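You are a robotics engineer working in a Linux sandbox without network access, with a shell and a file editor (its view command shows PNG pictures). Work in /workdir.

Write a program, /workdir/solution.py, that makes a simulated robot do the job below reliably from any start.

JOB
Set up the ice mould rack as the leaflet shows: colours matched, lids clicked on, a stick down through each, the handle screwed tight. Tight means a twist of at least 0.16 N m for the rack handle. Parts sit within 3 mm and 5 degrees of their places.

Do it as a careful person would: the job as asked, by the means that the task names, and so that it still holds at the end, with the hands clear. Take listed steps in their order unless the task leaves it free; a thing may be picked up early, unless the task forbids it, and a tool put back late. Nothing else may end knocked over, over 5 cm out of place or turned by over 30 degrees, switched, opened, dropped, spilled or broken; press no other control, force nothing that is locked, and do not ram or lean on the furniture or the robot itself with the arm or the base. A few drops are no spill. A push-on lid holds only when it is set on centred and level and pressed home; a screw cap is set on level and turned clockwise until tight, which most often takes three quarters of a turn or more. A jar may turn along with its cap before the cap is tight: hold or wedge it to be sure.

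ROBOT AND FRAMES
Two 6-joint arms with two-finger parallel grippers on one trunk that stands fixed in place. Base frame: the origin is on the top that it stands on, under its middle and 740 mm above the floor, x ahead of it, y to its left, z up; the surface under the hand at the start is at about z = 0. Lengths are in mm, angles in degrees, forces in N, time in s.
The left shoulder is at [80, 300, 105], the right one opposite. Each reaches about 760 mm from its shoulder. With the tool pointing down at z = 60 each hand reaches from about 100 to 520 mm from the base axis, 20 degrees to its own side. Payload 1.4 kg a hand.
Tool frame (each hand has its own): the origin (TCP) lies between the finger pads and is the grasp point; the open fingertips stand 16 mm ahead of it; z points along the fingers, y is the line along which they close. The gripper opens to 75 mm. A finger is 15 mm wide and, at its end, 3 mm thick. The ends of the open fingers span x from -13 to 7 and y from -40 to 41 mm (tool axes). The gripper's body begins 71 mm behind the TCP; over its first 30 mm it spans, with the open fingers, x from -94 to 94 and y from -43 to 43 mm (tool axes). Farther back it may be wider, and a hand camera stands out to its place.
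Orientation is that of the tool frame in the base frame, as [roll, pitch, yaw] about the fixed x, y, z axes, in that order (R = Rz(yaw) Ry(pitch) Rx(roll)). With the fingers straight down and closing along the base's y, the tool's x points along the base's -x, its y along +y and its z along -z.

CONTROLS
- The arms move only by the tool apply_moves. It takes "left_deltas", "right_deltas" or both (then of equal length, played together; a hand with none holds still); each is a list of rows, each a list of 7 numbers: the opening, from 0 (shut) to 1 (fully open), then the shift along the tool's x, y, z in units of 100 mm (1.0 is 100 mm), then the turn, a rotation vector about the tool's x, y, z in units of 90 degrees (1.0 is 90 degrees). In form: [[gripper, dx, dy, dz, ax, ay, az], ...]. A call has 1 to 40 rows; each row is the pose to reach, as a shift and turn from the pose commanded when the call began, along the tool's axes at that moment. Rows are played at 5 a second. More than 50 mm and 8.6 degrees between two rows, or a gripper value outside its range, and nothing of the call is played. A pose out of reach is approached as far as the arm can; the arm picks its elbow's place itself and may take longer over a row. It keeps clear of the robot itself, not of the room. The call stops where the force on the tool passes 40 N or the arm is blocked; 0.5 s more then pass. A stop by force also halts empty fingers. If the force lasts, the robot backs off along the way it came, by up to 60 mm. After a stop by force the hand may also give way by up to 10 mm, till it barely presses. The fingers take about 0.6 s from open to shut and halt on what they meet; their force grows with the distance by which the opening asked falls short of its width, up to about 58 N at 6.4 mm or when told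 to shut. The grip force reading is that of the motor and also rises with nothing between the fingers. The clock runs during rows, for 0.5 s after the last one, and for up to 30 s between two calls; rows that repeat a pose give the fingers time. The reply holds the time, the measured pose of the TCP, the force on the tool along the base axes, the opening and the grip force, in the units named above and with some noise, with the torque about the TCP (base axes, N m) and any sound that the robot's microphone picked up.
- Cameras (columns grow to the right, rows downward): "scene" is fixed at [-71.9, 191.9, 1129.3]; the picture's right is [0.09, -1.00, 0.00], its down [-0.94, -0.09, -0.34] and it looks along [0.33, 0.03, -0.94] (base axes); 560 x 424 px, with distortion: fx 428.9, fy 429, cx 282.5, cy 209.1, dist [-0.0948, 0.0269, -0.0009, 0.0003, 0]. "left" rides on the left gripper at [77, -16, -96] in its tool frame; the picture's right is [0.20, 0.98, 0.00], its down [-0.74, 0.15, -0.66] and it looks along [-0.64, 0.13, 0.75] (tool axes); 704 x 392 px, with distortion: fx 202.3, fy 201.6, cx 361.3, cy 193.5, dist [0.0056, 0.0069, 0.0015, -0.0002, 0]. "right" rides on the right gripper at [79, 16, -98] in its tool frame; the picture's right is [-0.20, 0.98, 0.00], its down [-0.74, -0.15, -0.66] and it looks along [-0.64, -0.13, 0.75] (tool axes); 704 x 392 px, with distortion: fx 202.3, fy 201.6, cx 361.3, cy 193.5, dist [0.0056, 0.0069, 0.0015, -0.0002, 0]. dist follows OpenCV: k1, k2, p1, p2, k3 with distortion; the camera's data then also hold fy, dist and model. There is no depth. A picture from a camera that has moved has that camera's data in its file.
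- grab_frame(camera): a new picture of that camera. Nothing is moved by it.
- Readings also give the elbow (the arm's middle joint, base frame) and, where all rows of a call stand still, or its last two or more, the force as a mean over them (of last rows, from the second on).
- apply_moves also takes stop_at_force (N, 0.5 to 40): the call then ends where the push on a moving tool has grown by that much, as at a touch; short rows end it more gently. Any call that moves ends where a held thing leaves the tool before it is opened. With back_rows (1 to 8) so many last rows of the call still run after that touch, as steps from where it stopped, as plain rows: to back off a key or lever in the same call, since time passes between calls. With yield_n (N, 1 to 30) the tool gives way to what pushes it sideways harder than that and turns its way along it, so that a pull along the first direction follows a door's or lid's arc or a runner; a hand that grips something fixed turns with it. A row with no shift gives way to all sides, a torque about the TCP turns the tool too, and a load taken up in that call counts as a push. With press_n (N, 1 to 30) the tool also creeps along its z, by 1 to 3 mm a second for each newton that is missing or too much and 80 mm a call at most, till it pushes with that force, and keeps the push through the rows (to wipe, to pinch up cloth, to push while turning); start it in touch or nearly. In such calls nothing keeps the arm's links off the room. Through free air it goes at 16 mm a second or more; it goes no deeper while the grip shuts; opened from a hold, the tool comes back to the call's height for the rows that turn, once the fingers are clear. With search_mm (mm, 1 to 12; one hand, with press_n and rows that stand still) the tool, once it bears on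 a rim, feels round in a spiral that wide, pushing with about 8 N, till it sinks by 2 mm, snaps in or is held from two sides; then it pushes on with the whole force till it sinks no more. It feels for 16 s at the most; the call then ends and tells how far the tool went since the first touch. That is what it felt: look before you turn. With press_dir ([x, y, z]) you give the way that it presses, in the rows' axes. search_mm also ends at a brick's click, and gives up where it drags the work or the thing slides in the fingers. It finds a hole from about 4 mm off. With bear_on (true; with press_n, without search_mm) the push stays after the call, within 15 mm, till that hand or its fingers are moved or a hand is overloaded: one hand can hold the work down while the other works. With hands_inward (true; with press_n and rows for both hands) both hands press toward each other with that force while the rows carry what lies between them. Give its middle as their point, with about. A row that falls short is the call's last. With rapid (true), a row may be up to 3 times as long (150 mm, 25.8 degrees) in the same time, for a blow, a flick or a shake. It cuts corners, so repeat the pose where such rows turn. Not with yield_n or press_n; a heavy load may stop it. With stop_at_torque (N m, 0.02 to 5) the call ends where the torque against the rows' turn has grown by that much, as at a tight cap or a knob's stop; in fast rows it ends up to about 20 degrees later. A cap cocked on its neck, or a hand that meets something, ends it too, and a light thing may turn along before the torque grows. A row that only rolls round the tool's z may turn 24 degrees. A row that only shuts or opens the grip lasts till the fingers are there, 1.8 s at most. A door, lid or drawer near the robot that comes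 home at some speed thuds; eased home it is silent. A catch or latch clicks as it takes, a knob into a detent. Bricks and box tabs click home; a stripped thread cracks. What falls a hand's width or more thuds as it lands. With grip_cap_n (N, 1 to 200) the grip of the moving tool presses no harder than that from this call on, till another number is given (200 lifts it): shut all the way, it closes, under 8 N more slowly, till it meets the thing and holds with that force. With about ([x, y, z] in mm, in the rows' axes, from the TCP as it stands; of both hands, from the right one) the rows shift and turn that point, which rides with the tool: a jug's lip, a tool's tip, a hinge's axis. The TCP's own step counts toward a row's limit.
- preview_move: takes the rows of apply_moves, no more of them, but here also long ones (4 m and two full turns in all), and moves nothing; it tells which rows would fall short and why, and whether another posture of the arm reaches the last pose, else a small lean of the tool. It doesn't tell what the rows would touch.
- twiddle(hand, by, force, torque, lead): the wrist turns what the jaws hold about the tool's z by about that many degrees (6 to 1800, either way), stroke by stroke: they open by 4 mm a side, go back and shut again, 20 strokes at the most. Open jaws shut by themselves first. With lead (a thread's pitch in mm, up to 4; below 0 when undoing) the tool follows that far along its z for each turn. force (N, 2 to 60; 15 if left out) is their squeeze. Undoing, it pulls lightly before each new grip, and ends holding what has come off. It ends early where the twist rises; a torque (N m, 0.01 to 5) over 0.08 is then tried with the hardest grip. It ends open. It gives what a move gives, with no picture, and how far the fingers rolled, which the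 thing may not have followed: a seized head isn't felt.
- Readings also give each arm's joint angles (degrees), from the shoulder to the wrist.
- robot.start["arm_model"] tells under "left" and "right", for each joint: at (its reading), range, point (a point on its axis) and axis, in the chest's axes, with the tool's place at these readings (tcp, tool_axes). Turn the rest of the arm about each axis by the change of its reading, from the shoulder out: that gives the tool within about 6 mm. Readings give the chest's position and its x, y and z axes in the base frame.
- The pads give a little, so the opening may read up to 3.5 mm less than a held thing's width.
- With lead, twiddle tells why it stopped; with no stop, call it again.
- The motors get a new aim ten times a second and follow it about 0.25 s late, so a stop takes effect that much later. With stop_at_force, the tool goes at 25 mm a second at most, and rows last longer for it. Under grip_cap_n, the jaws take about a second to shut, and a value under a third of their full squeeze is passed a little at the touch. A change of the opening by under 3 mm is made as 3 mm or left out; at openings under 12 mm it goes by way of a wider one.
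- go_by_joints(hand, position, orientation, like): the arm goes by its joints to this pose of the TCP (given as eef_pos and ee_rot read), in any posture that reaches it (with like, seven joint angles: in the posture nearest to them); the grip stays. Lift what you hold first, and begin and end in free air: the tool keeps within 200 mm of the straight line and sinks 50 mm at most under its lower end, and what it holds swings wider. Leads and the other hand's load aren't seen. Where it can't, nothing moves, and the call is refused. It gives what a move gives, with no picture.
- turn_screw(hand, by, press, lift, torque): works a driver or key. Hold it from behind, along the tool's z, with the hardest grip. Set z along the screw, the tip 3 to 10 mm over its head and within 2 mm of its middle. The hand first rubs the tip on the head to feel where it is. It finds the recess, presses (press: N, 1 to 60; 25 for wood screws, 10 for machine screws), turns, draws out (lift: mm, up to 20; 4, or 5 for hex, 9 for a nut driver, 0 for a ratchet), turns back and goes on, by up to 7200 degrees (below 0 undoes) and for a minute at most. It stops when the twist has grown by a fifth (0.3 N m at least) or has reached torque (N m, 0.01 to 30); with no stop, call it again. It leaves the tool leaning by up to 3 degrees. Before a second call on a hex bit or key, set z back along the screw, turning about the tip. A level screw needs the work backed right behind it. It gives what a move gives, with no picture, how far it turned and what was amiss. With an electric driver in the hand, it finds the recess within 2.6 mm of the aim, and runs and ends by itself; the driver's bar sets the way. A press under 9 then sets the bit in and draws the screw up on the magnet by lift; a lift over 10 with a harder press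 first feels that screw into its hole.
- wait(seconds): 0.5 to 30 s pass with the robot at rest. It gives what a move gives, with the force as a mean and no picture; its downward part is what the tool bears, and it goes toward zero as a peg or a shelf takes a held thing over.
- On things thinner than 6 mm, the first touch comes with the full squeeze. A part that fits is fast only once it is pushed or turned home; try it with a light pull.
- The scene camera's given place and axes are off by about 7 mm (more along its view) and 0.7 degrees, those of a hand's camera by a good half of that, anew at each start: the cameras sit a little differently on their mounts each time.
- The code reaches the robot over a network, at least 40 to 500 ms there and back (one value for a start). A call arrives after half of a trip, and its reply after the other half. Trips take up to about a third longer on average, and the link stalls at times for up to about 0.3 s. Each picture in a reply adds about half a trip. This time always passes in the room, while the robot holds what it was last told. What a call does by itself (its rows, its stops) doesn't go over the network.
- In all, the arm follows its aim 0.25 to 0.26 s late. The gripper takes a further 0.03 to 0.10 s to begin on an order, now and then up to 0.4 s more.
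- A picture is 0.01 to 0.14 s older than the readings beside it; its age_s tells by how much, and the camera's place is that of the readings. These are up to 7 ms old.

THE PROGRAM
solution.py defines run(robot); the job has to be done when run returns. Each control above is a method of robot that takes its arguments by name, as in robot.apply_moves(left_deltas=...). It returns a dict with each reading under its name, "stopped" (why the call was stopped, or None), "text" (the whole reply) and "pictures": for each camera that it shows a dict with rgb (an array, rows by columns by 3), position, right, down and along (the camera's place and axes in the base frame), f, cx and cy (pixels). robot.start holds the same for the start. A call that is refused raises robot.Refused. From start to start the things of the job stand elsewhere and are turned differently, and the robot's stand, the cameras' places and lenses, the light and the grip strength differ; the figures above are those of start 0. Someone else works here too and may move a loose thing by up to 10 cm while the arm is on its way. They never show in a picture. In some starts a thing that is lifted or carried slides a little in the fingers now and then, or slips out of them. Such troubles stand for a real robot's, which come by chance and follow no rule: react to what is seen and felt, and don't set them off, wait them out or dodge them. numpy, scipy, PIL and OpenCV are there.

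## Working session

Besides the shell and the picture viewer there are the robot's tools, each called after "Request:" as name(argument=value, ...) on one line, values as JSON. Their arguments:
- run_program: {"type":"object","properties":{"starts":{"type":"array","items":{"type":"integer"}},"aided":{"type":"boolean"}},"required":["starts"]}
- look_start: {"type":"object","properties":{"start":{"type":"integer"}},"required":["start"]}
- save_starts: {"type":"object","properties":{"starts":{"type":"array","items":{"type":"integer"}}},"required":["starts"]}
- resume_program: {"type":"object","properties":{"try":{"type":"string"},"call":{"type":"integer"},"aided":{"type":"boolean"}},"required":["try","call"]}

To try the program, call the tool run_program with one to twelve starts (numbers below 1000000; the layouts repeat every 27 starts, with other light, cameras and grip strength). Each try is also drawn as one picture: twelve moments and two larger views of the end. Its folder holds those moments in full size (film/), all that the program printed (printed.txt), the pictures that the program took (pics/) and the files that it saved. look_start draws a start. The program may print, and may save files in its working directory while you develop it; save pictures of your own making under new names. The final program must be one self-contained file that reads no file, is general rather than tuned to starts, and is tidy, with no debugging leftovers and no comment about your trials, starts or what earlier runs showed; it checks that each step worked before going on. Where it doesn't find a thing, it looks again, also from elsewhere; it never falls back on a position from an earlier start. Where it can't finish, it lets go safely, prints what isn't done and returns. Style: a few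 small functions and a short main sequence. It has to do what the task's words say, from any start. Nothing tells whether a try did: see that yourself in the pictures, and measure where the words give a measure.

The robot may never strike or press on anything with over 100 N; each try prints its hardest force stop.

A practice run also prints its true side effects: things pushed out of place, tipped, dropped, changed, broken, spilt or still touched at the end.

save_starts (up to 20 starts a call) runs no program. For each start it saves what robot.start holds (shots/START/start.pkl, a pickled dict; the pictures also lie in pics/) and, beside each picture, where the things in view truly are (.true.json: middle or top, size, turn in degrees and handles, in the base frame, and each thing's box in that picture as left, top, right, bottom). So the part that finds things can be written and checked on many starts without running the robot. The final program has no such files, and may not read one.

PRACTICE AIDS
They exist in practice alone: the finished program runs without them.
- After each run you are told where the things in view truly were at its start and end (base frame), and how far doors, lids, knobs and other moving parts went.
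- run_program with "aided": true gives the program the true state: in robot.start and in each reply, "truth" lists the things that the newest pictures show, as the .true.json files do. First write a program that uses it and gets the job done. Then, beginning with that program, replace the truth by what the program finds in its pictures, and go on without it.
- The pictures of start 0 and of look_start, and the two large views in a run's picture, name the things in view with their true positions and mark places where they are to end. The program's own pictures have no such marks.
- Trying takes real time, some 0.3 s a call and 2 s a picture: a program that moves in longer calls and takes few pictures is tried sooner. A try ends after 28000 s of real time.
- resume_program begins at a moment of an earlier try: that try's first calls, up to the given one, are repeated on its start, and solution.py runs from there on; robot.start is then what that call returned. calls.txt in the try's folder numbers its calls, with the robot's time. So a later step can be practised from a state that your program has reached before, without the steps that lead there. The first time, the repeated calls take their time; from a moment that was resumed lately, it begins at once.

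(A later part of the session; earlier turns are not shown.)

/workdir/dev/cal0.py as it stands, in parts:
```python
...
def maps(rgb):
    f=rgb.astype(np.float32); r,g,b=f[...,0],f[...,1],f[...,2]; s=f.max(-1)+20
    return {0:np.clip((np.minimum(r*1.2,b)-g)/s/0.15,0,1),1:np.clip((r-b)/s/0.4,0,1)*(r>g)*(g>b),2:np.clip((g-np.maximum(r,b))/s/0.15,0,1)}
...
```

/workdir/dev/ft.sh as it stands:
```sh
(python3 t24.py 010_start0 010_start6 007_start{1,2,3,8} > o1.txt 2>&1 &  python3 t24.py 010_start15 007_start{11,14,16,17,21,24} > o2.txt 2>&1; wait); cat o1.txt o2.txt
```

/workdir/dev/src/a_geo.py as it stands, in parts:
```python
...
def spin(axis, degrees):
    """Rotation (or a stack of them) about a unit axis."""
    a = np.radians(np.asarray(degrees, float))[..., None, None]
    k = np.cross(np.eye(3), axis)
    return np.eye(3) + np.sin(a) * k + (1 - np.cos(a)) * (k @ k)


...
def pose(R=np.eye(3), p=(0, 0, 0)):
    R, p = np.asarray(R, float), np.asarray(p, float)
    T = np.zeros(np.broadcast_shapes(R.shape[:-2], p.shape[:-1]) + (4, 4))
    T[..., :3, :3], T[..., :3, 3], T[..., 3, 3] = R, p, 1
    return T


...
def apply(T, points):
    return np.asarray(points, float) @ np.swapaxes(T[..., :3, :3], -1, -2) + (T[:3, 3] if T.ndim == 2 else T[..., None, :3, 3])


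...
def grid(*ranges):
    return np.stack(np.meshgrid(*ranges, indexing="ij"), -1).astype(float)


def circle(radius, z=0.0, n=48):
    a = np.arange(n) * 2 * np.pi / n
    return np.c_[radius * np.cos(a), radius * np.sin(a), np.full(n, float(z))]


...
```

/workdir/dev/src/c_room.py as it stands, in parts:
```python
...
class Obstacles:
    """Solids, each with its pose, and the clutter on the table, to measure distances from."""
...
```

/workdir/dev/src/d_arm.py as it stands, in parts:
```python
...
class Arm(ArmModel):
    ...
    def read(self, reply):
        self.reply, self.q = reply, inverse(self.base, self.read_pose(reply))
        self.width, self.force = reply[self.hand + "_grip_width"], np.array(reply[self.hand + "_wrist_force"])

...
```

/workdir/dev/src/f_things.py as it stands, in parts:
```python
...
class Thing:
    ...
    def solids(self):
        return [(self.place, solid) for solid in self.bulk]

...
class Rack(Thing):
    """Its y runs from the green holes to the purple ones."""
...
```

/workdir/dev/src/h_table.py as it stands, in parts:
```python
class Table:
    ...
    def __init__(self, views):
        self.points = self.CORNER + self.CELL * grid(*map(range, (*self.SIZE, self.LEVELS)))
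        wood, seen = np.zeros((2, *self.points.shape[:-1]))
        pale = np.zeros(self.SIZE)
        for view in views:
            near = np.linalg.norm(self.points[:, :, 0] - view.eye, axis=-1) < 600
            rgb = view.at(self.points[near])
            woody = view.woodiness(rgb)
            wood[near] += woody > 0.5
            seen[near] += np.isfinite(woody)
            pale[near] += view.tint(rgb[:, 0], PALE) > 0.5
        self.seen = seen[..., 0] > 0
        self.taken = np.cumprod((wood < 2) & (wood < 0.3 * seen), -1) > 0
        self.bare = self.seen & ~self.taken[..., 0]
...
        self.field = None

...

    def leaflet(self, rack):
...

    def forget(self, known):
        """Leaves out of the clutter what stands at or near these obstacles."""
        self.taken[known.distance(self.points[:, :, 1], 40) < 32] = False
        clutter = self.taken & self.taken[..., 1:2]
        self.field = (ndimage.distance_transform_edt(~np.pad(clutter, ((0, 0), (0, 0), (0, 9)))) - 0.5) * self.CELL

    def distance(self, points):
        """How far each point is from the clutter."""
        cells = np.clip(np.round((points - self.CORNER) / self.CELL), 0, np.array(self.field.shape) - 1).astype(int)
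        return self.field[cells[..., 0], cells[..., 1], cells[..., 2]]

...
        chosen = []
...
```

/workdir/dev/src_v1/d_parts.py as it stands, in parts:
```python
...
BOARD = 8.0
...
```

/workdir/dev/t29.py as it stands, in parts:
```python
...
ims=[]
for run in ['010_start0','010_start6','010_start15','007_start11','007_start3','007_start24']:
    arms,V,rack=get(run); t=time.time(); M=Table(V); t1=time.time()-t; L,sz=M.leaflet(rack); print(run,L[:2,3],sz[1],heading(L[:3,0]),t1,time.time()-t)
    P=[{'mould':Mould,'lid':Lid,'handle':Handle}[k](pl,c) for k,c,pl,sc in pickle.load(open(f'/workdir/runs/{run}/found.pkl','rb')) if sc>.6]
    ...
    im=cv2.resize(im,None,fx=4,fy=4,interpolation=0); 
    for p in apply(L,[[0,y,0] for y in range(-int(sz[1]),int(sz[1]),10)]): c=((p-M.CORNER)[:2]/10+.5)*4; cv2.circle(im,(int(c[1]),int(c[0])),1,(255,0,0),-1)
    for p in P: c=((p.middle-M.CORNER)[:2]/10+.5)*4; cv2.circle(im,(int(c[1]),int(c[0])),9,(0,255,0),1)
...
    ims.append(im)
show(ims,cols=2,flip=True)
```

View /workdir/dev/a.png

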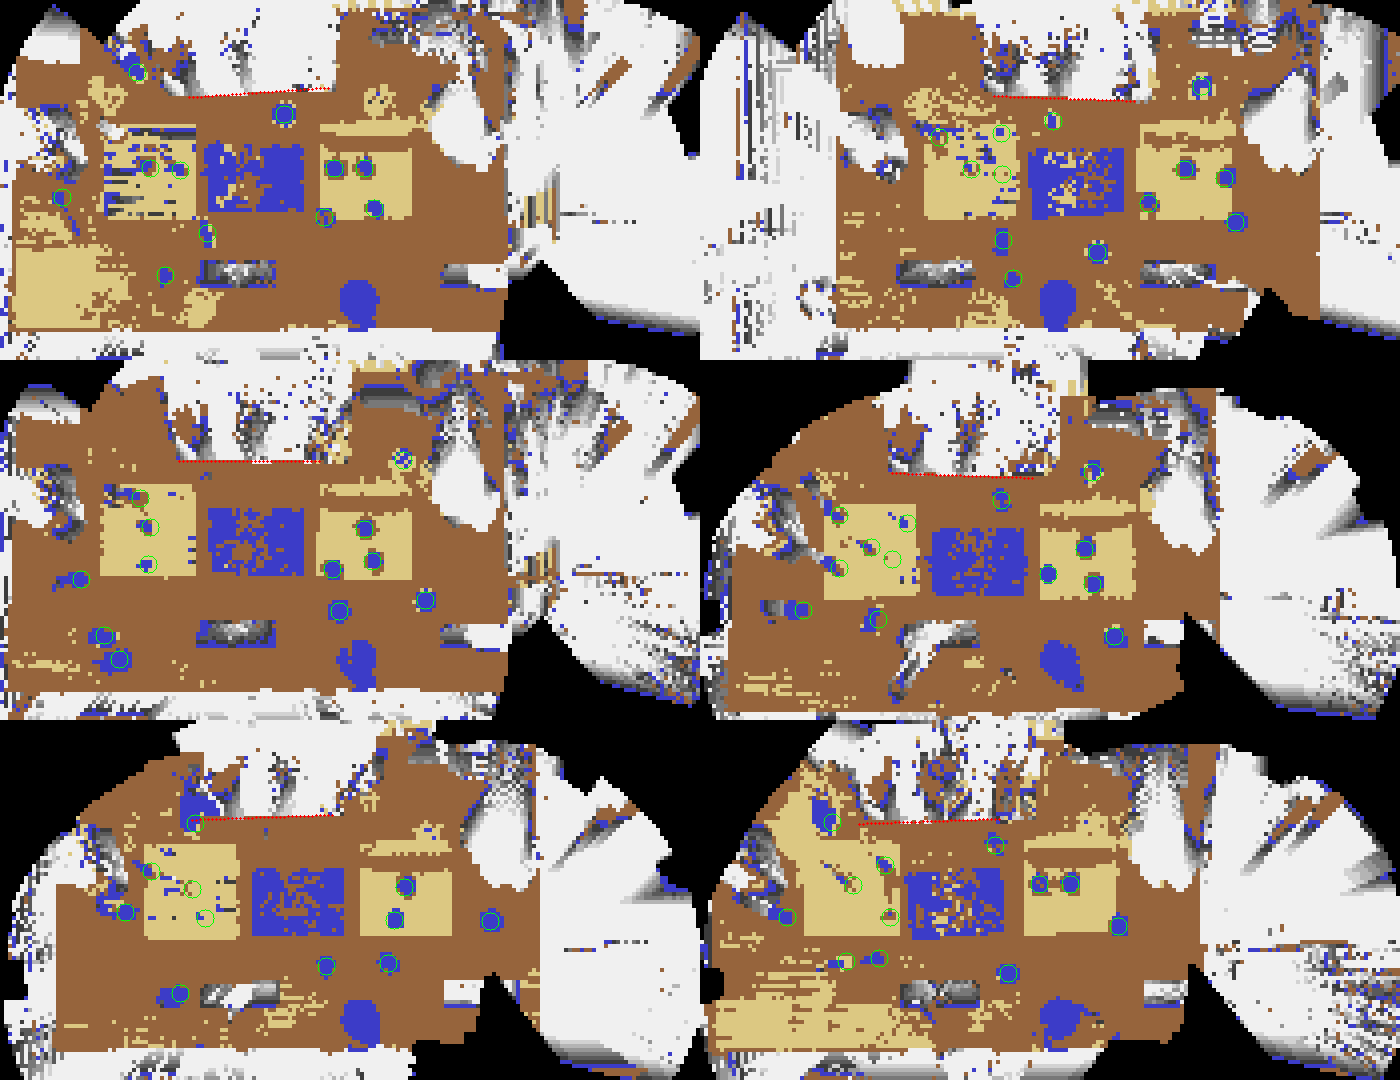

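```bash
cd /workdir/dev; ls src
python3 - <<'E'
s=open('/workdir/dev/src/h_table.py').read()
i=s.index('    def leaflet('); j=s.index('    def forget(')
s=s[:i]+'''    def share_bare(self, points):
        cells = (points - self.CORNER)[..., :2] / self.CELL
        return ndimage.map_coordinates(np.float32(self.bare), np.moveaxis(cells, -1, 0), order=1).mean(-1)

    def leaflet(self, rack):
        """The leaflet as a solid. It leans back from a straight foot that faces the rack from behind it."""
        front, behind = (grid(depths, range(-165, 166, 15), [0]).reshape(-1, 3) for depths in ((-25, -8), (8, 25, 45)))
        feet = pose(spin(Z, np.arange(-20, 21, 2))[:, None], rack[:3, 3] + grid(range(110, 380, 5), range(-160, 161, 20), [0]).reshape(-1, 3))
        score = self.share_bare(apply(feet, front)) - self.share_bare(apply(feet, behind))
        foot = feet[np.unravel_index(score.argmax(), score.shape)]
        across = np.arange(-330, 331, 10)
        covered = ndimage.uniform_filter1d(self.share_bare(apply(foot, grid([8, 16, 24], across, [0])[:, :, 0].swapaxes(0, 1))), 5) < 0.7
        runs = ndimage.label(covered | (abs(across) < 150))[0]
        low, high = across[runs == runs[len(runs) // 2]][[0, -1]]
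        return foot @ pose(spin(Y, 13), (8, (low + high) / 2, 0)), (8, (high - low) / 2, 0, 0, 0, 330)

'''+s[j:]
s+='''
    def spots(self, known, radius):
        """Flat bare spots this wide that are clear of the known obstacles, the roomiest first and well apart."""
        room = np.maximum(*(ndimage.distance_transform_edt(self.bare & (self.board == board)) for board in (True, False))) * self.CELL
        room = np.minimum(room, known.distance(self.points[:, :, 1], 90) - 15)
        chosen = []
        for cell in sorted(map(tuple, np.argwhere(room > radius)), key=lambda cell: -room[cell]):
            spot = np.r_[self.points[cell][0, :2], BOARD * self.board[cell]]
            if all(np.linalg.norm(spot - other) > 55 for other in chosen):
                chosen.append(spot)
        return chosen
'''
s=s.replace("self.board = pale > 0.5 * wood[..., 0]","self.board = ndimage.median_filter(pale > 0.5 * wood[..., 0], 3)")
open('/workdir/dev/src/h_table.py','w').write(s)
s=open('/workdir/dev/t29.py').read()
s=s.replace("L=M.leaflet(rack); print(run,L[:2,3],","L,sz=M.leaflet(rack); print(run,L[:2,3],sz[1],").replace("range(-175,176,10)","range(-int(sz[1]),int(sz[1]),10)")
s=s.replace("    ims.append(im)","    for p in M.spots(Obstacles(sum((p.solids() for p in P+[H,Rack(rack)]),MAST)),40): c=((p-M.CORNER)[:2]/10+.5)*4; cv2.circle(im,(int(c[1]),int(c[0])),3,(0,255,255),-1)\n    ims.append(im)")
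open('/workdir/dev/t29.py','w').write(s)
E
python3 t29.py
```

```text
a_geo.py
b_view.py
c_room.py
d_arm.py
e_plan.py
f_things.py
g_find.py
h_table.py
k_survey.py
010_start0 [519.48 268.08] 220.0 2.0 0.8202412128448486 0.9639883041381836
010_start6 [509.51 -21.95] 215.0 -2.0 0.8530275821685791 0.9548413753509521
010_start15 [497.03 255.56] 205.0 -2.0 0.8287265300750732 0.9409875869750977
007_start11 [463.08 224.  ] 205.0 0.0 0.7093634605407715 0.8231315612792969
007_start3 [513.56 243.39] 205.0 0.0 0.7136673927307129 0.841127872467041
007_start24 [498.74 281.82] 210.0 0.0 0.7175352573394775 0.84293532371521
```

View /workdir/dev/a.png

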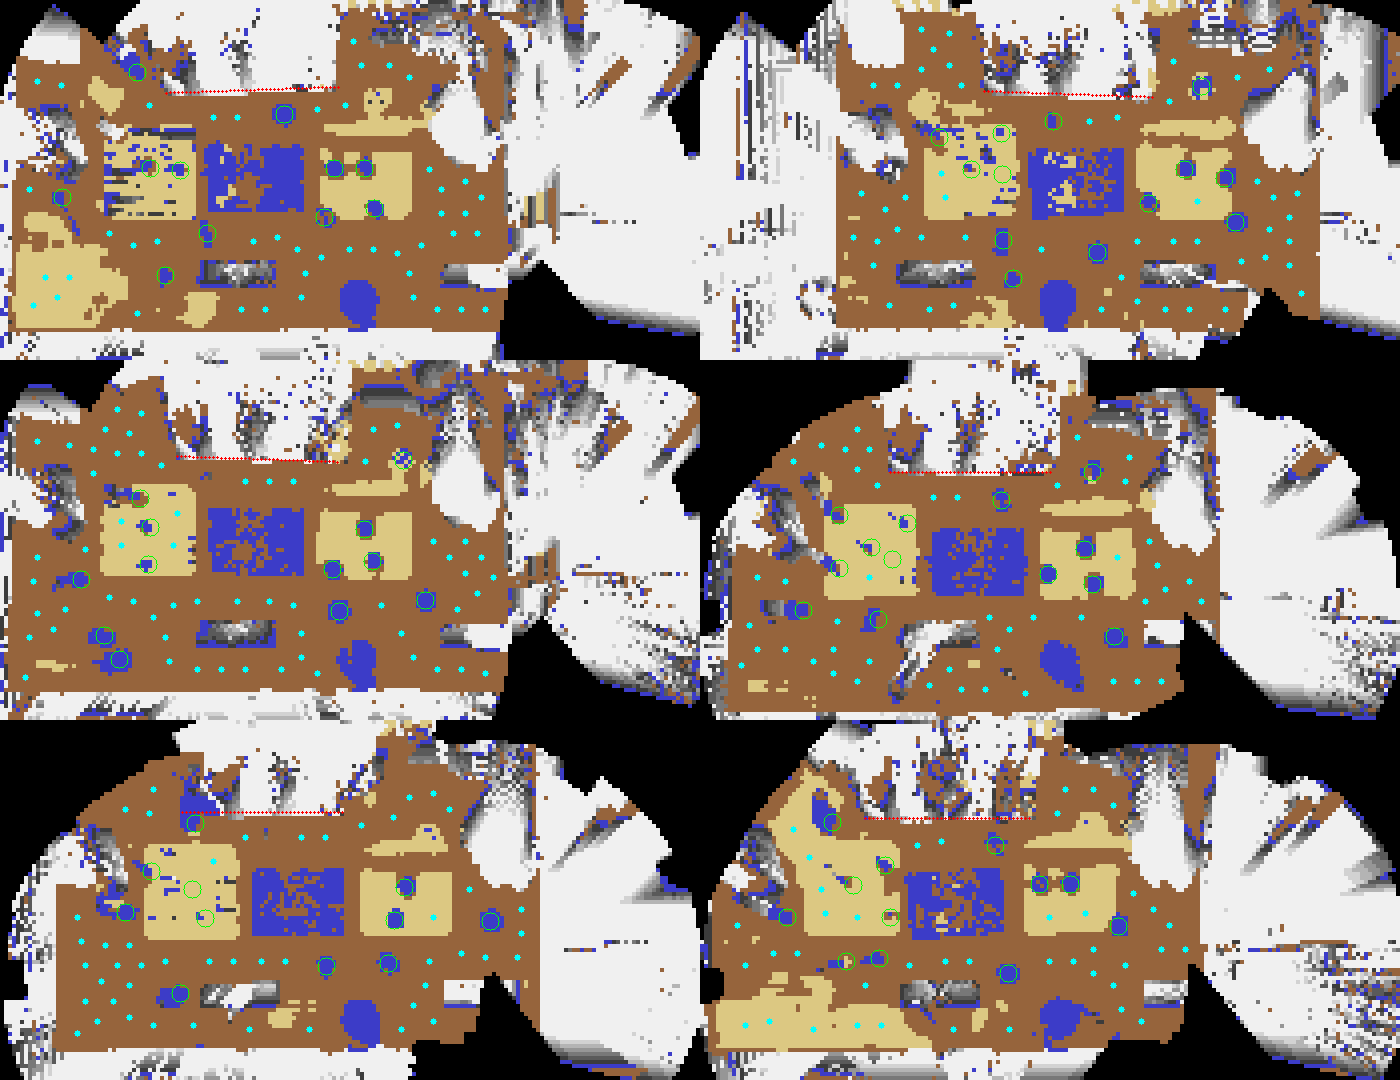

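```bash
cd /workdir/dev; ls -la . src; cat b.sh; wc -l src/*; cat src/a_geo.py
```

```text
.:
total 221544
drwxr-xr-x 4 agent agent     4096 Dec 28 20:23 .
drwxr-xr-x 8 agent agent     4096 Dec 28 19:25 ..
-rw-r--r-- 1 agent agent 68890457 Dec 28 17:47 005_start0.pkl
-rw-r--r-- 1 agent agent 68904031 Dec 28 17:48 005_start5.pkl
-rw-r--r-- 1 agent agent 68842524 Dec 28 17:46 005_start7.pkl
-rw-r--r-- 1 agent agent   270673 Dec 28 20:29 a.png
-rw-r--r-- 1 agent agent  1558153 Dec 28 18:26 b.png
-rwxr-xr-x 1 agent agent      120 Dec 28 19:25 b.sh
-rw-r--r-- 1 agent agent     4536 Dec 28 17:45 cal0.py
-rw-r--r-- 1 agent agent     2108 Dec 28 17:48 cal1.py
-rw-r--r-- 1 agent agent     1653 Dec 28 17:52 cal2.py
-rw-r--r-- 1 agent agent     1389 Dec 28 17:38 e1.py
-rw-r--r-- 1 agent agent     1952 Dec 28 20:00 e10.py
-rw-r--r-- 1 agent agent     1969 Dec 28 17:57 e2.py
-rw-r--r-- 1 agent agent      692 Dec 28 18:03 e3.py
-rw-r--r-- 1 agent agent      873 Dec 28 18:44 e4.py
-rw-r--r-- 1 agent agent      629 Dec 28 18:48 e5.py
-rw-r--r-- 1 agent agent     1103 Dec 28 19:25 e6.py
-rw-r--r-- 1 agent agent      929 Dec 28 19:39 e7.py
-rw-r--r-- 1 agent agent     3062 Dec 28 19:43 e8.py
-rw-r--r-- 1 agent agent     2178 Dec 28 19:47 e9.py
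-rw-r--r-- 1 agent agent      987 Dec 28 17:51 fr.py
-rw-r--r-- 1 agent agent      170 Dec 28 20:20 ft.sh
-rw-r--r-- 1 agent agent     2859 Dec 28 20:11 h.py
-rw-r--r-- 1 agent agent     2154 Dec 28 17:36 kin.py
-rwxr-xr-x 1 agent agent      921 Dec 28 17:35 m.py
-rw-r--r-- 1 agent agent     2372 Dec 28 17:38 mot.py
-rw-r--r-- 1 agent agent     2200 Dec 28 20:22 o1.txt
-rw-r--r-- 1 agent agent     2646 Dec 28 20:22 o2.txt
-rw-r--r-- 1 agent agent     2168 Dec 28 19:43 parts0.pkl
-rw-r--r-- 1 agent agent      787 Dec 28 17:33 sheet.py
-rw-r--r-- 1 agent agent  4086915 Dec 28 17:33 sheet0.png
-rw-r--r-- 1 agent agent  4046994 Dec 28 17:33 sheet1.png
-rw-r--r-- 1 agent agent  4013483 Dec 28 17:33 sheet2.png
-rw-r--r-- 1 agent agent  4133091 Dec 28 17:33 sheet3.png
-rw-r--r-- 1 agent agent  1831952 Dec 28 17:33 sheet4.png
drwxr-xr-x 2 agent agent     4096 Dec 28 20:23 src
drwxr-xr-x 2 agent agent     4096 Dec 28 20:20 src_v1
-rw-r--r-- 1 agent agent      648 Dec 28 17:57 t0.py
-rw-r--r-- 1 agent agent     1135 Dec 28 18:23 t1.py
-rw-r--r-- 1 agent agent      762 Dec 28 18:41 t10.py
-rw-r--r-- 1 agent agent     1177 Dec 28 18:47 t11.py
-rw-r--r-- 1 agent agent      744 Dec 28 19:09 t12.py
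-rw-r--r-- 1 agent agent      998 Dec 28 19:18 t13.py
-rw-r--r-- 1 agent agent     1223 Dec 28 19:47 t14.py
-rw-r--r-- 1 agent agent     1161 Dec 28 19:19 t15.py
-rw-r--r-- 1 agent agent     2532 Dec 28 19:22 t16.py
-rw-r--r-- 1 agent agent     1340 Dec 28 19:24 t17.py
-rw-r--r-- 1 agent agent      665 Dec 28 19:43 t18.py
-rw-r--r-- 1 agent agent     1129 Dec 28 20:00 t19.py
-rw-r--r-- 1 agent agent     1292 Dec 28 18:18 t2.py
-rw-r--r-- 1 agent agent      346 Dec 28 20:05 t20.py
-rw-r--r-- 1 agent agent      772 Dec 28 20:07 t21.py
-rw-r--r-- 1 agent agent     1070 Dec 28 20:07 t22.py
-rw-r--r-- 1 agent agent      828 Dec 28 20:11 t23.py
-rw-r--r-- 1 agent agent     1919 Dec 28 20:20 t24.py
-rw-r--r-- 1 agent agent     1209 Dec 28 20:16 t25.py
-rw-r--r-- 1 agent agent     2018 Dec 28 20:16 t26.py
-rw-r--r-- 1 agent agent     2140 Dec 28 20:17 t27.py
-rw-r--r-- 1 agent agent      371 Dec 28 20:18 t28.py
-rw-r--r-- 1 agent agent     1283 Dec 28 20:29 t29.py
-rw-r--r-- 1 agent agent     1583 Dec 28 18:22 t3.py
-rw-r--r-- 1 agent agent      512 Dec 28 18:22 t4.py
-rw-r--r-- 1 agent agent      326 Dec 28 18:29 t5.py
-rw-r--r-- 1 agent agent     1067 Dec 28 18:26 t6.py
-rw-r--r-- 1 agent agent      690 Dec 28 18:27 t7.py
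-rw-r--r-- 1 agent agent     1094 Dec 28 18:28 t8.py
-rw-r--r-- 1 agent agent     1244 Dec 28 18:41 t9.py
-rw-r--r-- 1 agent agent      879 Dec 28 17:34 tr.py
-rw-r--r-- 1 agent agent     1132 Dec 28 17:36 ws.py
-rw-r--r-- 1 agent agent     1667 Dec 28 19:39 x_dev.py
-rw-r--r-- 1 agent agent     3180 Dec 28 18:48 x_mot.py

src:
total 80
drwxr-xr-x 2 agent agent  4096 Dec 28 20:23 .
drwxr-xr-x 4 agent agent  4096 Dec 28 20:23 ..
-rw-r--r-- 1 agent agent  6297 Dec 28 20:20 a_geo.py
-rw-r--r-- 1 agent agent  8967 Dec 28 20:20 b_view.py
-rw-r--r-- 1 agent agent  3936 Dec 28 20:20 c_room.py
-rw-r--r-- 1 agent agent  9831 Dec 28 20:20 d_arm.py
-rw-r--r-- 1 agent agent  2759 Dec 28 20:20 e_plan.py
-rw-r--r-- 1 agent agent 12450 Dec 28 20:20 f_things.py
-rw-r--r-- 1 agent agent  7587 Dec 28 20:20 g_find.py
-rw-r--r-- 1 agent agent  3503 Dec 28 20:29 h_table.py
-rw-r--r-- 1 agent agent  3412 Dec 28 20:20 k_survey.py
#!/bin/bash
cd /workdir; cat dev/src/[a-w]_*.py dev/x_dev.py dev/$1.py > solution.py; python3 -m py_compile solution.py
  178 src/a_geo.py
  187 src/b_view.py
   71 src/c_room.py
  171 src/d_arm.py
   51 src/e_plan.py
  246 src/f_things.py
  124 src/g_find.py
   61 src/h_table.py
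   71 src/k_survey.py
 1160 total
from contextlib import suppress

import cv2
import numpy as np
from scipy import ndimage

X, Y, Z = np.eye(3)
DOWN = np.diag([-1.0, 1.0, -1.0])


def unit(v):
    v = np.asarray(v, float)
    return v / (np.linalg.norm(v, axis=-1, keepdims=True) + 1e-12)


def spin(axis, degrees):
    """Rotation (or a stack of them) about a unit axis."""
    a = np.radians(np.asarray(degrees, float))[..., None, None]
    k = np.cross(np.eye(3), axis)
    return np.eye(3) + np.sin(a) * k + (1 - np.cos(a)) * (k @ k)


def rot(degrees):
    """Rotation from a rotation vector in degrees."""
    return cv2.Rodrigues(np.radians(np.asarray(degrees, float)))[0]


def rotvec(R):
    return np.degrees(cv2.Rodrigues(np.ascontiguousarray(R[:3, :3]))[0].ravel())


def pose(R=np.eye(3), p=(0, 0, 0)):
    R, p = np.asarray(R, float), np.asarray(p, float)
    T = np.zeros(np.broadcast_shapes(R.shape[:-2], p.shape[:-1]) + (4, 4))
    T[..., :3, :3], T[..., :3, 3], T[..., 3, 3] = R, p, 1
    return T


def shift(*p):
    return pose(p=p if len(p) == 3 else p[0])


def level_pose(x, y, yaw, z=0.0):
    return pose(spin(Z, yaw), (x, y, z))


def tilt_of(place):
    return np.degrees(np.arccos(np.clip(place[2, 2], -1, 1)))


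def inv(T):
    return np.linalg.inv(T)


def apply(T, points):
    return np.asarray(points, float) @ np.swapaxes(T[..., :3, :3], -1, -2) + (T[:3, 3] if T.ndim == 2 else T[..., None, :3, 3])


def nudged(T, x):
    """T shifted by x[:3] and turned by x[3:], both in its own axes."""
    return T @ pose(rot(x[3:]), x[:3])


def gap(A, B):
    """The step from A to B in A's axes, as nudged takes it."""
    D = inv(A) @ B
    return np.r_[D[:3, 3], rotvec(D)]


def heading(v):
    return np.degrees(np.arctan2(v[..., 1], v[..., 0]))


def wrap(degrees, period=360):
    return (degrees + period / 2) % period - period / 2


def ramp(value, low, high):
    return np.clip((value - low) / (high - low), 0, 1)


def grid(*ranges):
    return np.stack(np.meshgrid(*ranges, indexing="ij"), -1).astype(float)


def circle(radius, z=0.0, n=48):
    a = np.arange(n) * 2 * np.pi / n
    return np.c_[radius * np.cos(a), radius * np.sin(a), np.full(n, float(z))]


def drum(radius, low, high):
    return np.r_[circle(radius, low, 64), circle(radius, high, 64)]


# The arm: shoulder offset, upper arm, forearm, wrist link, and the TCP seen from the wrist.
SHOULDER, UPPER, FOREARM, WRIST, REACH = 20.0, 264.0, np.array([245.0, 0, 60]), 74.0, np.array([44.0, 0, 166.3])
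LIMITS = np.array([[-145, 145], [-88, 118], [2, 175], [-88, 88], [-88, 88], [-118, 118]], float)


def chain(base, q):
    """For joint angles q (any leading shape): the places of shoulder, elbow and the two wrist joints, and the tool's pose."""
    q = np.moveaxis(np.asarray(q, float), -1, 0)
    yaw, fore = spin(Z, q[0]), q[1] + q[2] - 90
    last = yaw @ spin(Y, fore + q[3])
    links = [yaw @ (SHOULDER * X), yaw @ spin(Y, q[1]) @ (UPPER * Z), yaw @ spin(Y, fore) @ FOREARM, last @ (WRIST * X)]
    joints = base + np.cumsum(links, 0)
    R = last @ spin(Z, q[4]) @ spin(X, q[5]) @ spin(Y, 90)
    return joints, pose(R, joints[-1] + R @ REACH)


def forward(base, q):
    return chain(base, q)[1]


def inverse(base, T):
    """Joint angles for tool poses T; NaN where the arm is too short."""
    wrist = T[..., :3, 3] - T[..., :3, :3] @ REACH - base
    yaw = heading(wrist)
    R = spin(Z, -yaw) @ T[..., :3, :3]
    pitch = np.degrees(np.arctan2(-R[..., 2, 2], R[..., 0, 2]))
    side = np.degrees(np.arcsin(np.clip(R[..., 1, 2], -1, 1)))
    rest = spin(Z, -side) @ spin(Y, -pitch) @ R
    r = np.hypot(wrist[..., 0], wrist[..., 1]) - SHOULDER - WRIST * np.cos(np.radians(pitch))
    z = wrist[..., 2] + WRIST * np.sin(np.radians(pitch))
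    d, fore = np.hypot(r, z), np.linalg.norm(FOREARM)
    with np.errstate(invalid="ignore"):
        upper = np.degrees(np.arctan2(r, z) - np.arccos((d * d + UPPER ** 2 - fore ** 2) / (2 * d * UPPER)))
        elbow = np.degrees(np.arccos((d * d - UPPER ** 2 - fore ** 2) / (2 * UPPER * fore)) + np.arctan2(FOREARM[2], FOREARM[0]))
    roll = np.degrees(np.arctan2(rest[..., 2, 1], rest[..., 1, 1]))
    return np.stack([yaw, upper, elbow, wrap(pitch - upper - elbow + 90), side, roll], -1)


def slack(q):
    """Degrees left to the nearest joint limit; negative when out of reach."""
    return np.nan_to_num(np.minimum(q - LIMITS[:, 0], LIMITS[:, 1] - q), nan=-99).min(-1)


def leaning(azimuth, tilt, roll=0.0, side=0.0):
    """Tool axes: fingers down, leaning by tilt toward the azimuth and by side across it, then rolled."""
    return spin(Z, azimuth) @ spin(Y, -np.asarray(tilt)) @ spin(X, side) @ spin(Z, roll) @ DOWN


class ArmModel:
    """Where an arm's tool and camera truly are for given joint readings."""

    SPREAD = np.array([0.7, 0.7, 0.7, 3, 3, 3, 2, 2, 2, 4, 4, 6, 0.5, 0.5, 0.5])

    def __init__(self, base, start, mount):
        self.base, self.given_mount = np.asarray(base, float), mount
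        self.first = inverse(self.base, start)
        self.errors = np.zeros(15)  # of the six joints, the tool's first place, the camera's place and its turn

    def foot(self, errors=None):
        errors = self.errors if errors is None else errors
        return errors[6:9] + forward(self.base, self.first)[:3, 3] - forward(0, self.first + errors[:6])[:3, 3]

    def tool_at(self, q, errors=None):
        errors = self.errors if errors is None else errors
        return forward(self.foot(errors), q + errors[:6])

    def joints_for(self, T):
        return inverse(self.foot(), T) - self.errors[:6]

    def mount(self, errors=None):
        return nudged(self.given_mount, (self.errors if errors is None else errors)[9:])


def box(low, high):
    return grid(*zip(low, high)).reshape(-1, 3)


def hand_pieces(width):
    """The hand as convex pieces, each given by its corners in the tool's axes."""
    tip = np.array([[x, y, z] for z, xs, ys in ((16, (-7, 5), (0, 3)), (-7, (-28, 7), (0, 8)), (-55, (-58, 8), (2, 26)), (-68, (-58, 8), (2, 26)))
                    for x in xs for y in ys], float)
    heel = box((-92, 2, -70), (-50, 28, -54))
    fingers = [(piece + width / 2 * Y) * [1, side, 1] for side in (1, -1) for piece in (tip, heel)]
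    return fingers + [box((-95, -48, -95), (3, 48, -62)), box((-76, -32, -160), (-12, 32, -95))]
```

```bash
cd /workdir/dev; cat src/b_view.py src/c_room.py
```

```text
# ---------------------------------------------------------------- pictures

PURPLE, ORANGE, GREEN, STEEL, PALE = range(5)
COLOURS = ("purple ", "orange ", "green ", "", "")


def balanced(rgb):
    """A picture with its grain smoothed and the light's own colour taken out."""
    rgb = cv2.GaussianBlur(np.float32(rgb), (0, 0), 0.65)
    some = rgb[::3, ::3].reshape(-1, 3)
    greys = some[(some.min(1) > 0.68 * some.max(1)) & (some.max(1) < 245) & (some.max(1) > 40)]
    cast = np.median(greys / greys.mean(1, keepdims=True), 0) if len(greys) > 200 else np.ones(3)
    return np.uint8(np.clip(rgb / (1 + (cast - 1) * ramp(rgb.max(-1, keepdims=True), 250, 210)) + 0.5, 0, 255))


def brightness(rgb):
    return rgb.mean(-1)


def chroma(rgb):
    return np.ptp(rgb, axis=-1)


def greyness(rgb):
    return ramp(chroma(rgb) / (rgb.max(-1) + 15), 0.32, 0.15)


def warmth(rgb):
    return (rgb[..., 0] - rgb[..., 2]) / np.interp(rgb[..., 1], [0, 30, 70, 130, 255], [25, 45, 70, 90, 90])


def yellowness(rgb):
    """About 0.5 for the table's wood, and 0.7 for that of the boards and sticks."""
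    return (rgb[..., 1] - rgb[..., 2]) / np.maximum(rgb[..., 0] - rgb[..., 2], 1)


def hue(rgb, colour):
    """How near the hue is to purple, orange or green, from 0 to 1, however pale it is."""
    r, g, b = np.moveaxis(rgb, -1, 0)
    floor = 3 + 0.04 * g
    if colour == PURPLE:
        return ramp(b - g, floor, 2.5 * floor) * ramp(r - g, -0.1 * floor, floor) * ramp((b - g) / (abs(r - g) + 4), 0.45, 0.7)
    if colour == ORANGE:
        return ramp(r - b, 2 * floor, 4 * floor) * ramp(r - g, -floor, 0) * ramp(g - b, 0, floor)
    return ramp(g - b, floor, 3 * floor) * ramp(g - r, 0.1 * floor, floor)


def camera_pose(picture):
    u, _, v = np.linalg.svd(np.c_[picture["right"], picture["down"], picture["along"]])
    return pose(u @ v, picture["position"])


class View:
    """A hand camera's picture, with the joint angles and the opening that were read for it."""

    TABLE = grid(range(20, 500, 8), range(-300, 500, 8), [0])

    def __init__(self, picture, arm):
        self.arm, self.q, self.width = arm, arm.q.copy(), arm.width
        self.focal, self.centre = np.array([picture["f"], picture["fy"]]), np.array([picture["cx"], picture["cy"]])
        self.dist = np.array(picture["dist"], float)
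        self.pixels = cv2.cvtColor(balanced(picture["rgb"]), cv2.COLOR_RGB2RGBA)
        self.place()
        table = warmth(self.at(self.TABLE))
        arm.wood = np.r_[arm.wood, table[table > 0.45]][-20000:]
        self.wood = np.median(arm.wood)

    def place(self):
        """Works out where the camera was, and blanks the pixels that the robot's own hand covers."""
        self.tool = self.arm.tool_at(self.q)
        self.camera = self.tool @ self.arm.mount()
        self.eye = self.camera[:3, 3]
        mask = np.full(self.pixels.shape[:2], 255, np.uint8)
        for corners in hand_pieces(self.width):
            uv = self.project(apply(self.tool, corners))
            cv2.fillConvexPoly(mask, cv2.convexHull(np.int32(uv[np.isfinite(uv[:, 0])])), 0)
        self.pixels[..., 3] = cv2.erode(mask, np.ones((5, 5)))

    def project(self, points):
        p = (np.asarray(points, float) - self.eye) @ self.camera[:3, :3]
        depth = np.where(p[..., 2] > 0.3 * np.linalg.norm(p, axis=-1), p[..., 2], np.nan)
        x, y, (k1, k2, p1, p2, k3) = p[..., 0] / depth, p[..., 1] / depth, self.dist
        r = x * x + y * y
        grow = 1 + r * (k1 + r * (k2 + r * k3))
        bent = [x * grow + 2 * p1 * x * y + p2 * (r + 2 * x * x), y * grow + p1 * (r + 2 * y * y) + 2 * p2 * x * y]
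        return np.stack(bent, -1) * self.focal + self.centre

    def on_level(self, uv, z):
        """Where the ray through a pixel meets the height z."""
        flat = cv2.undistortPoints(((uv - self.centre) / self.focal).reshape(1, 1, 2), np.eye(3), self.dist)
        ray = self.camera[:3, :3] @ np.r_[flat[0, 0], 1]
        return self.eye + ray * (z - self.eye[2]) / min(ray[2], -1e-3)

    def scale(self, point):
        """Pixels per millimetre at a point."""
        return self.focal[0] / max((point - self.eye) @ self.camera[:3, 2], 20)

    def colours(self, uv=None):
        """The colours at pixel places of any shape, or all of them; NaN outside the picture and on the hand."""
        found = self.pixels
        if uv is not None:
            flat = np.clip(np.nan_to_num(uv, nan=-9), -9, 9999).reshape(-1, 2).astype(np.float32)
            found = cv2.remap(found, np.resize(flat, (len(flat) // 512 + 1, 512, 2)), None, cv2.INTER_LINEAR)
            found = found.reshape(-1, 4)[:len(flat)].reshape(*uv.shape[:-1], 4)
        return np.where(found[..., 3:] > 250, np.float32(found[..., :3]), np.float32("nan"))

    def at(self, points):
        return self.colours(self.project(points))

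    def woodiness(self, rgb):
        yellow = yellowness(rgb)
        return ramp(yellow, 0.3, 0.4) * ramp(yellow, 1, 0.85) * ramp(warmth(rgb) / self.wood, 1.55, 1.3) * (1 - greyness(rgb))

    def tint(self, rgb, colour):
        """How well colours fit a part, from 0 to 1; orange has to stand out from the wood of the table."""
        if colour == PURPLE:
            r, g, b = np.moveaxis(rgb, -1, 0)
            return ramp((b - g + 0.2 * (r - g)) / (g + 15), 0.06, 0.2) * ramp((r - g) / (g + 15), 0.03, 0.15)
        if colour == ORANGE:
            return hue(rgb, ORANGE) * ramp(warmth(rgb) / self.wood, 1.25, 1.55)
        if colour == PALE:
            return self.woodiness(rgb) * ramp(yellowness(rgb), 0.55, 0.62)
        return hue(rgb, GREEN) if colour == GREEN else greyness(rgb)


def edge_marks(view, points, uv, normal, reach, feature=None, sign=None, half=None):
    """Looks across an outline, reach pixels to each side, for a step. Gives marks (point, pixel found, normal) and the steps' heights.

    With a sign, only steps count where the feature falls (1) or rises (-1) along the normal.
    With half, it looks for a strip that is twice so many pixels wide."""
    steps = np.arange(-reach - 1, reach + 1.01, 0.5)

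    def falls(uv):
        profile = view.colours(uv[:, None] + normal[:, None] * steps[:, None])
        profile = feature(profile) if feature else profile
        fall = profile[:, :-2] - profile[:, 2:]
        return np.linalg.norm(fall, axis=-1) if sign is None else np.maximum(fall * sign, 0)
    fall = falls(uv) if half is None else np.sqrt(falls(uv - normal * half) * falls(uv + normal * half))
    seen, fall, steps = np.isfinite(fall).all(1), np.nan_to_num(fall), steps[1:-1]
    best = (fall * (1 - 0.4 * (steps / (reach + 1)) ** 2)).argmax(1)
    height = fall[np.arange(len(best)), best]
    weight = np.maximum(fall - 0.4 * height[:, None], 0) * (abs(steps - steps[best, None]) <= 1.5)
    offset = (weight * steps).sum(1) / (weight.sum(1) + 1e-9)
    return np.c_[points, uv + normal * offset[:, None], normal], np.where(seen, height, np.nan)


def outline(view, place, corners, count=48):
    """Points along the outline of a convex shape: in its own axes, as pixels, and the outward normals there."""
    uv = view.project(apply(place, corners))
    if not np.isfinite(uv).all():
        return np.zeros((0, 3)), np.zeros((0, 2)), np.zeros((0, 2))
    hull = cv2.convexHull(uv.astype(np.float32), returnPoints=False)[:, 0]
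    ahead = np.roll(hull, -1)
    lengths = np.linalg.norm(uv[ahead] - uv[hull], axis=1)
    at = (np.arange(count) + 0.5) * lengths.sum() / count
    side = np.searchsorted(lengths.cumsum(), at)
    back = ((lengths.cumsum()[side] - at) / lengths[side])[:, None]
    points = corners[hull[side]] * back + corners[ahead[side]] * (1 - back)
    return points, view.project(apply(place, points)), unit(uv[ahead[side]] - uv[hull[side]])[:, ::-1] * [1, -1]


def line(view, place, points, direction):
    """Like an outline, for points on straight lines that run in this direction."""
    uv = view.project(apply(place, points))
    return points, uv, unit(view.project(apply(place, points + direction)) - uv)[:, ::-1] * [1, -1]


def misses(view, marks, place):
    """How many pixels each mark lies off the thing's outline."""
    return ((view.project(apply(place, marks[:, :3])) - marks[:, 3:5]) * marks[:, 5:7]).sum(1)


def solve(residuals, spread, scale=1.0, start=None, rounds=4):
    """Robust least squares for small corrections whose likely size is known."""
    spread = np.asarray(spread, float)
    x = np.zeros(len(spread)) if start is None else np.array(start, float)
    for _ in range(rounds):
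        miss = residuals(x)
        slope = np.nan_to_num([(residuals(x + step) - miss) / 1e-4 for step in 1e-4 * np.diag(spread)]) / scale
        miss, move = np.nan_to_num(miss) / scale, np.zeros(len(x))
        for _ in range(4):
            weighted = slope / (1 + (miss + move @ slope) ** 2)
            move = -np.linalg.solve(weighted @ slope.T + np.eye(len(x)), weighted @ miss + x / spread)
        x = x + move * spread
    return x


# ---------------------------------------------------------------- what stands in the way

# A solid is a box with rounded upright edges, given in the axes of the thing that it belongs to:
# half its length, half its width, the rounding's radius at its foot and at its top, its foot and its top.
MAST = [(shift(0, 0, 0), solid) for solid in ((0, 0, 52, 52, 0, 60), (0, 0, 30, 30, 60, 900))]
FLOOR = 5.0


def beads(*knots, count):
    """Balls (x, y, z, radius) evenly along each stretch between these."""
    return np.vstack([np.linspace(a, b, count, endpoint=False) for a, b in zip(knots, knots[1:])] + [knots[-1:]])


FINGER = np.vstack([beads((tip, 1.5, 14.5, 1.5), (waist, 4, -7, 4), (root, 14, -55, 13), count=4)
                    for tip, waist, root in ((3.5, 3, -4), (0.5, -6, -18), (-2.5, -15, -32), (-5.5, -24, -46))]
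                   + [beads((-62, 15, -64, 15), (-80, 15, -64, 15), count=1)])
BODY = np.vstack([beads((-79, y, -79, 21), (-13, y, -79, 21), count=3) for y in (-32, -11, 11, 32)]
                 + [beads((-44, 0, -110, 36), (-44, 0, -180, 38), count=3), [(-84, 0, -112, 28)]])
CAMERA = beads((86, 17, -106, 32), (60, 14, -130, 20), (-5, 0, -135, 20), count=2)


def moved_balls(T, balls):
    centres = apply(T, balls[:, :3])
    return np.concatenate([centres, np.broadcast_to(balls[:, 3:], centres.shape[:-1] + (1,))], -1)


def link_solid(start, end, radius):
    along = unit(end - start)
    across = unit(np.cross(along, (0.3, 0.5, 0.8)))
    return pose(np.c_[across, np.cross(along, across), along], start), (0, 0, radius, radius, -0.7 * radius, np.linalg.norm(end - start) + 0.7 * radius)


class Obstacles:
    """Solids, each with its pose, and the clutter on the table, to measure distances from."""

    FAR = 30.0

    def __init__(self, solids, clutter=None):
        self.places, self.sizes = (np.array(column, float) for column in zip(*solids))
        self.middles = self.places[:, :3, 3] + self.places[:, :3, 2] * self.sizes[:, 4:].mean(1, keepdims=True)
        halves = np.c_[self.sizes[:, :2] + self.sizes[:, 2:4].max(1, keepdims=True), np.diff(self.sizes[:, 4:]) / 2]
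        self.bounds = (abs(self.places[:, :3, :3]) @ halves[..., None])[..., 0]
        self.clutter = clutter

    def distance(self, points, within):
        """How far each point is from the nearest solid, where that is within so far."""
        flat = points.reshape(-1, 3)
        least = np.full(len(flat), float(within))
        near = (self.middles + self.bounds > flat.min(0, initial=9999) - within) & (self.middles - self.bounds < flat.max(0, initial=-9999) + within)
        for n in np.flatnonzero(near.all(1)):
            half_x, half_y, low_radius, top_radius, low, top = self.sizes[n]
            x, y, z = self.places[n, :3, :3].T @ (flat - self.places[n, :3, 3]).T
            x, y, beyond = np.maximum(abs(x) - half_x, 0), np.maximum(abs(y) - half_y, 0), np.maximum(low - z, z - top)
            aside = np.sqrt(x * x + y * y) - low_radius - (top_radius - low_radius) * ramp(z, low, top)
            least = np.minimum(least, np.where((aside > 0) & (beyond > 0), np.sqrt(aside ** 2 + beyond ** 2), np.maximum(aside, beyond)))
        return least.reshape(points.shape[:-1])

    def clearance(self, balls):
        """For each row of balls, the least distance to a solid, the clutter or the table, up to FAR."""
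        least = np.minimum(self.distance(balls[..., :3], self.FAR + 45), balls[..., 2] - FLOOR)
        if self.clutter is not None:
            least = np.minimum(least, self.clutter.distance(balls[..., :3]))
        return np.minimum(least - balls[..., 3], self.FAR).min(-1)

    def hide(self, points, eye):
        """Which of the points a solid hides from the eye, or nearly."""
        depths = np.r_[5:60:4, 60:170:7]
        rays = points[:, None] + unit(eye - points)[:, None] * depths[:, None]
        return (self.distance(rays, 4) < np.minimum(depths / 5, 3)).any(1)
```

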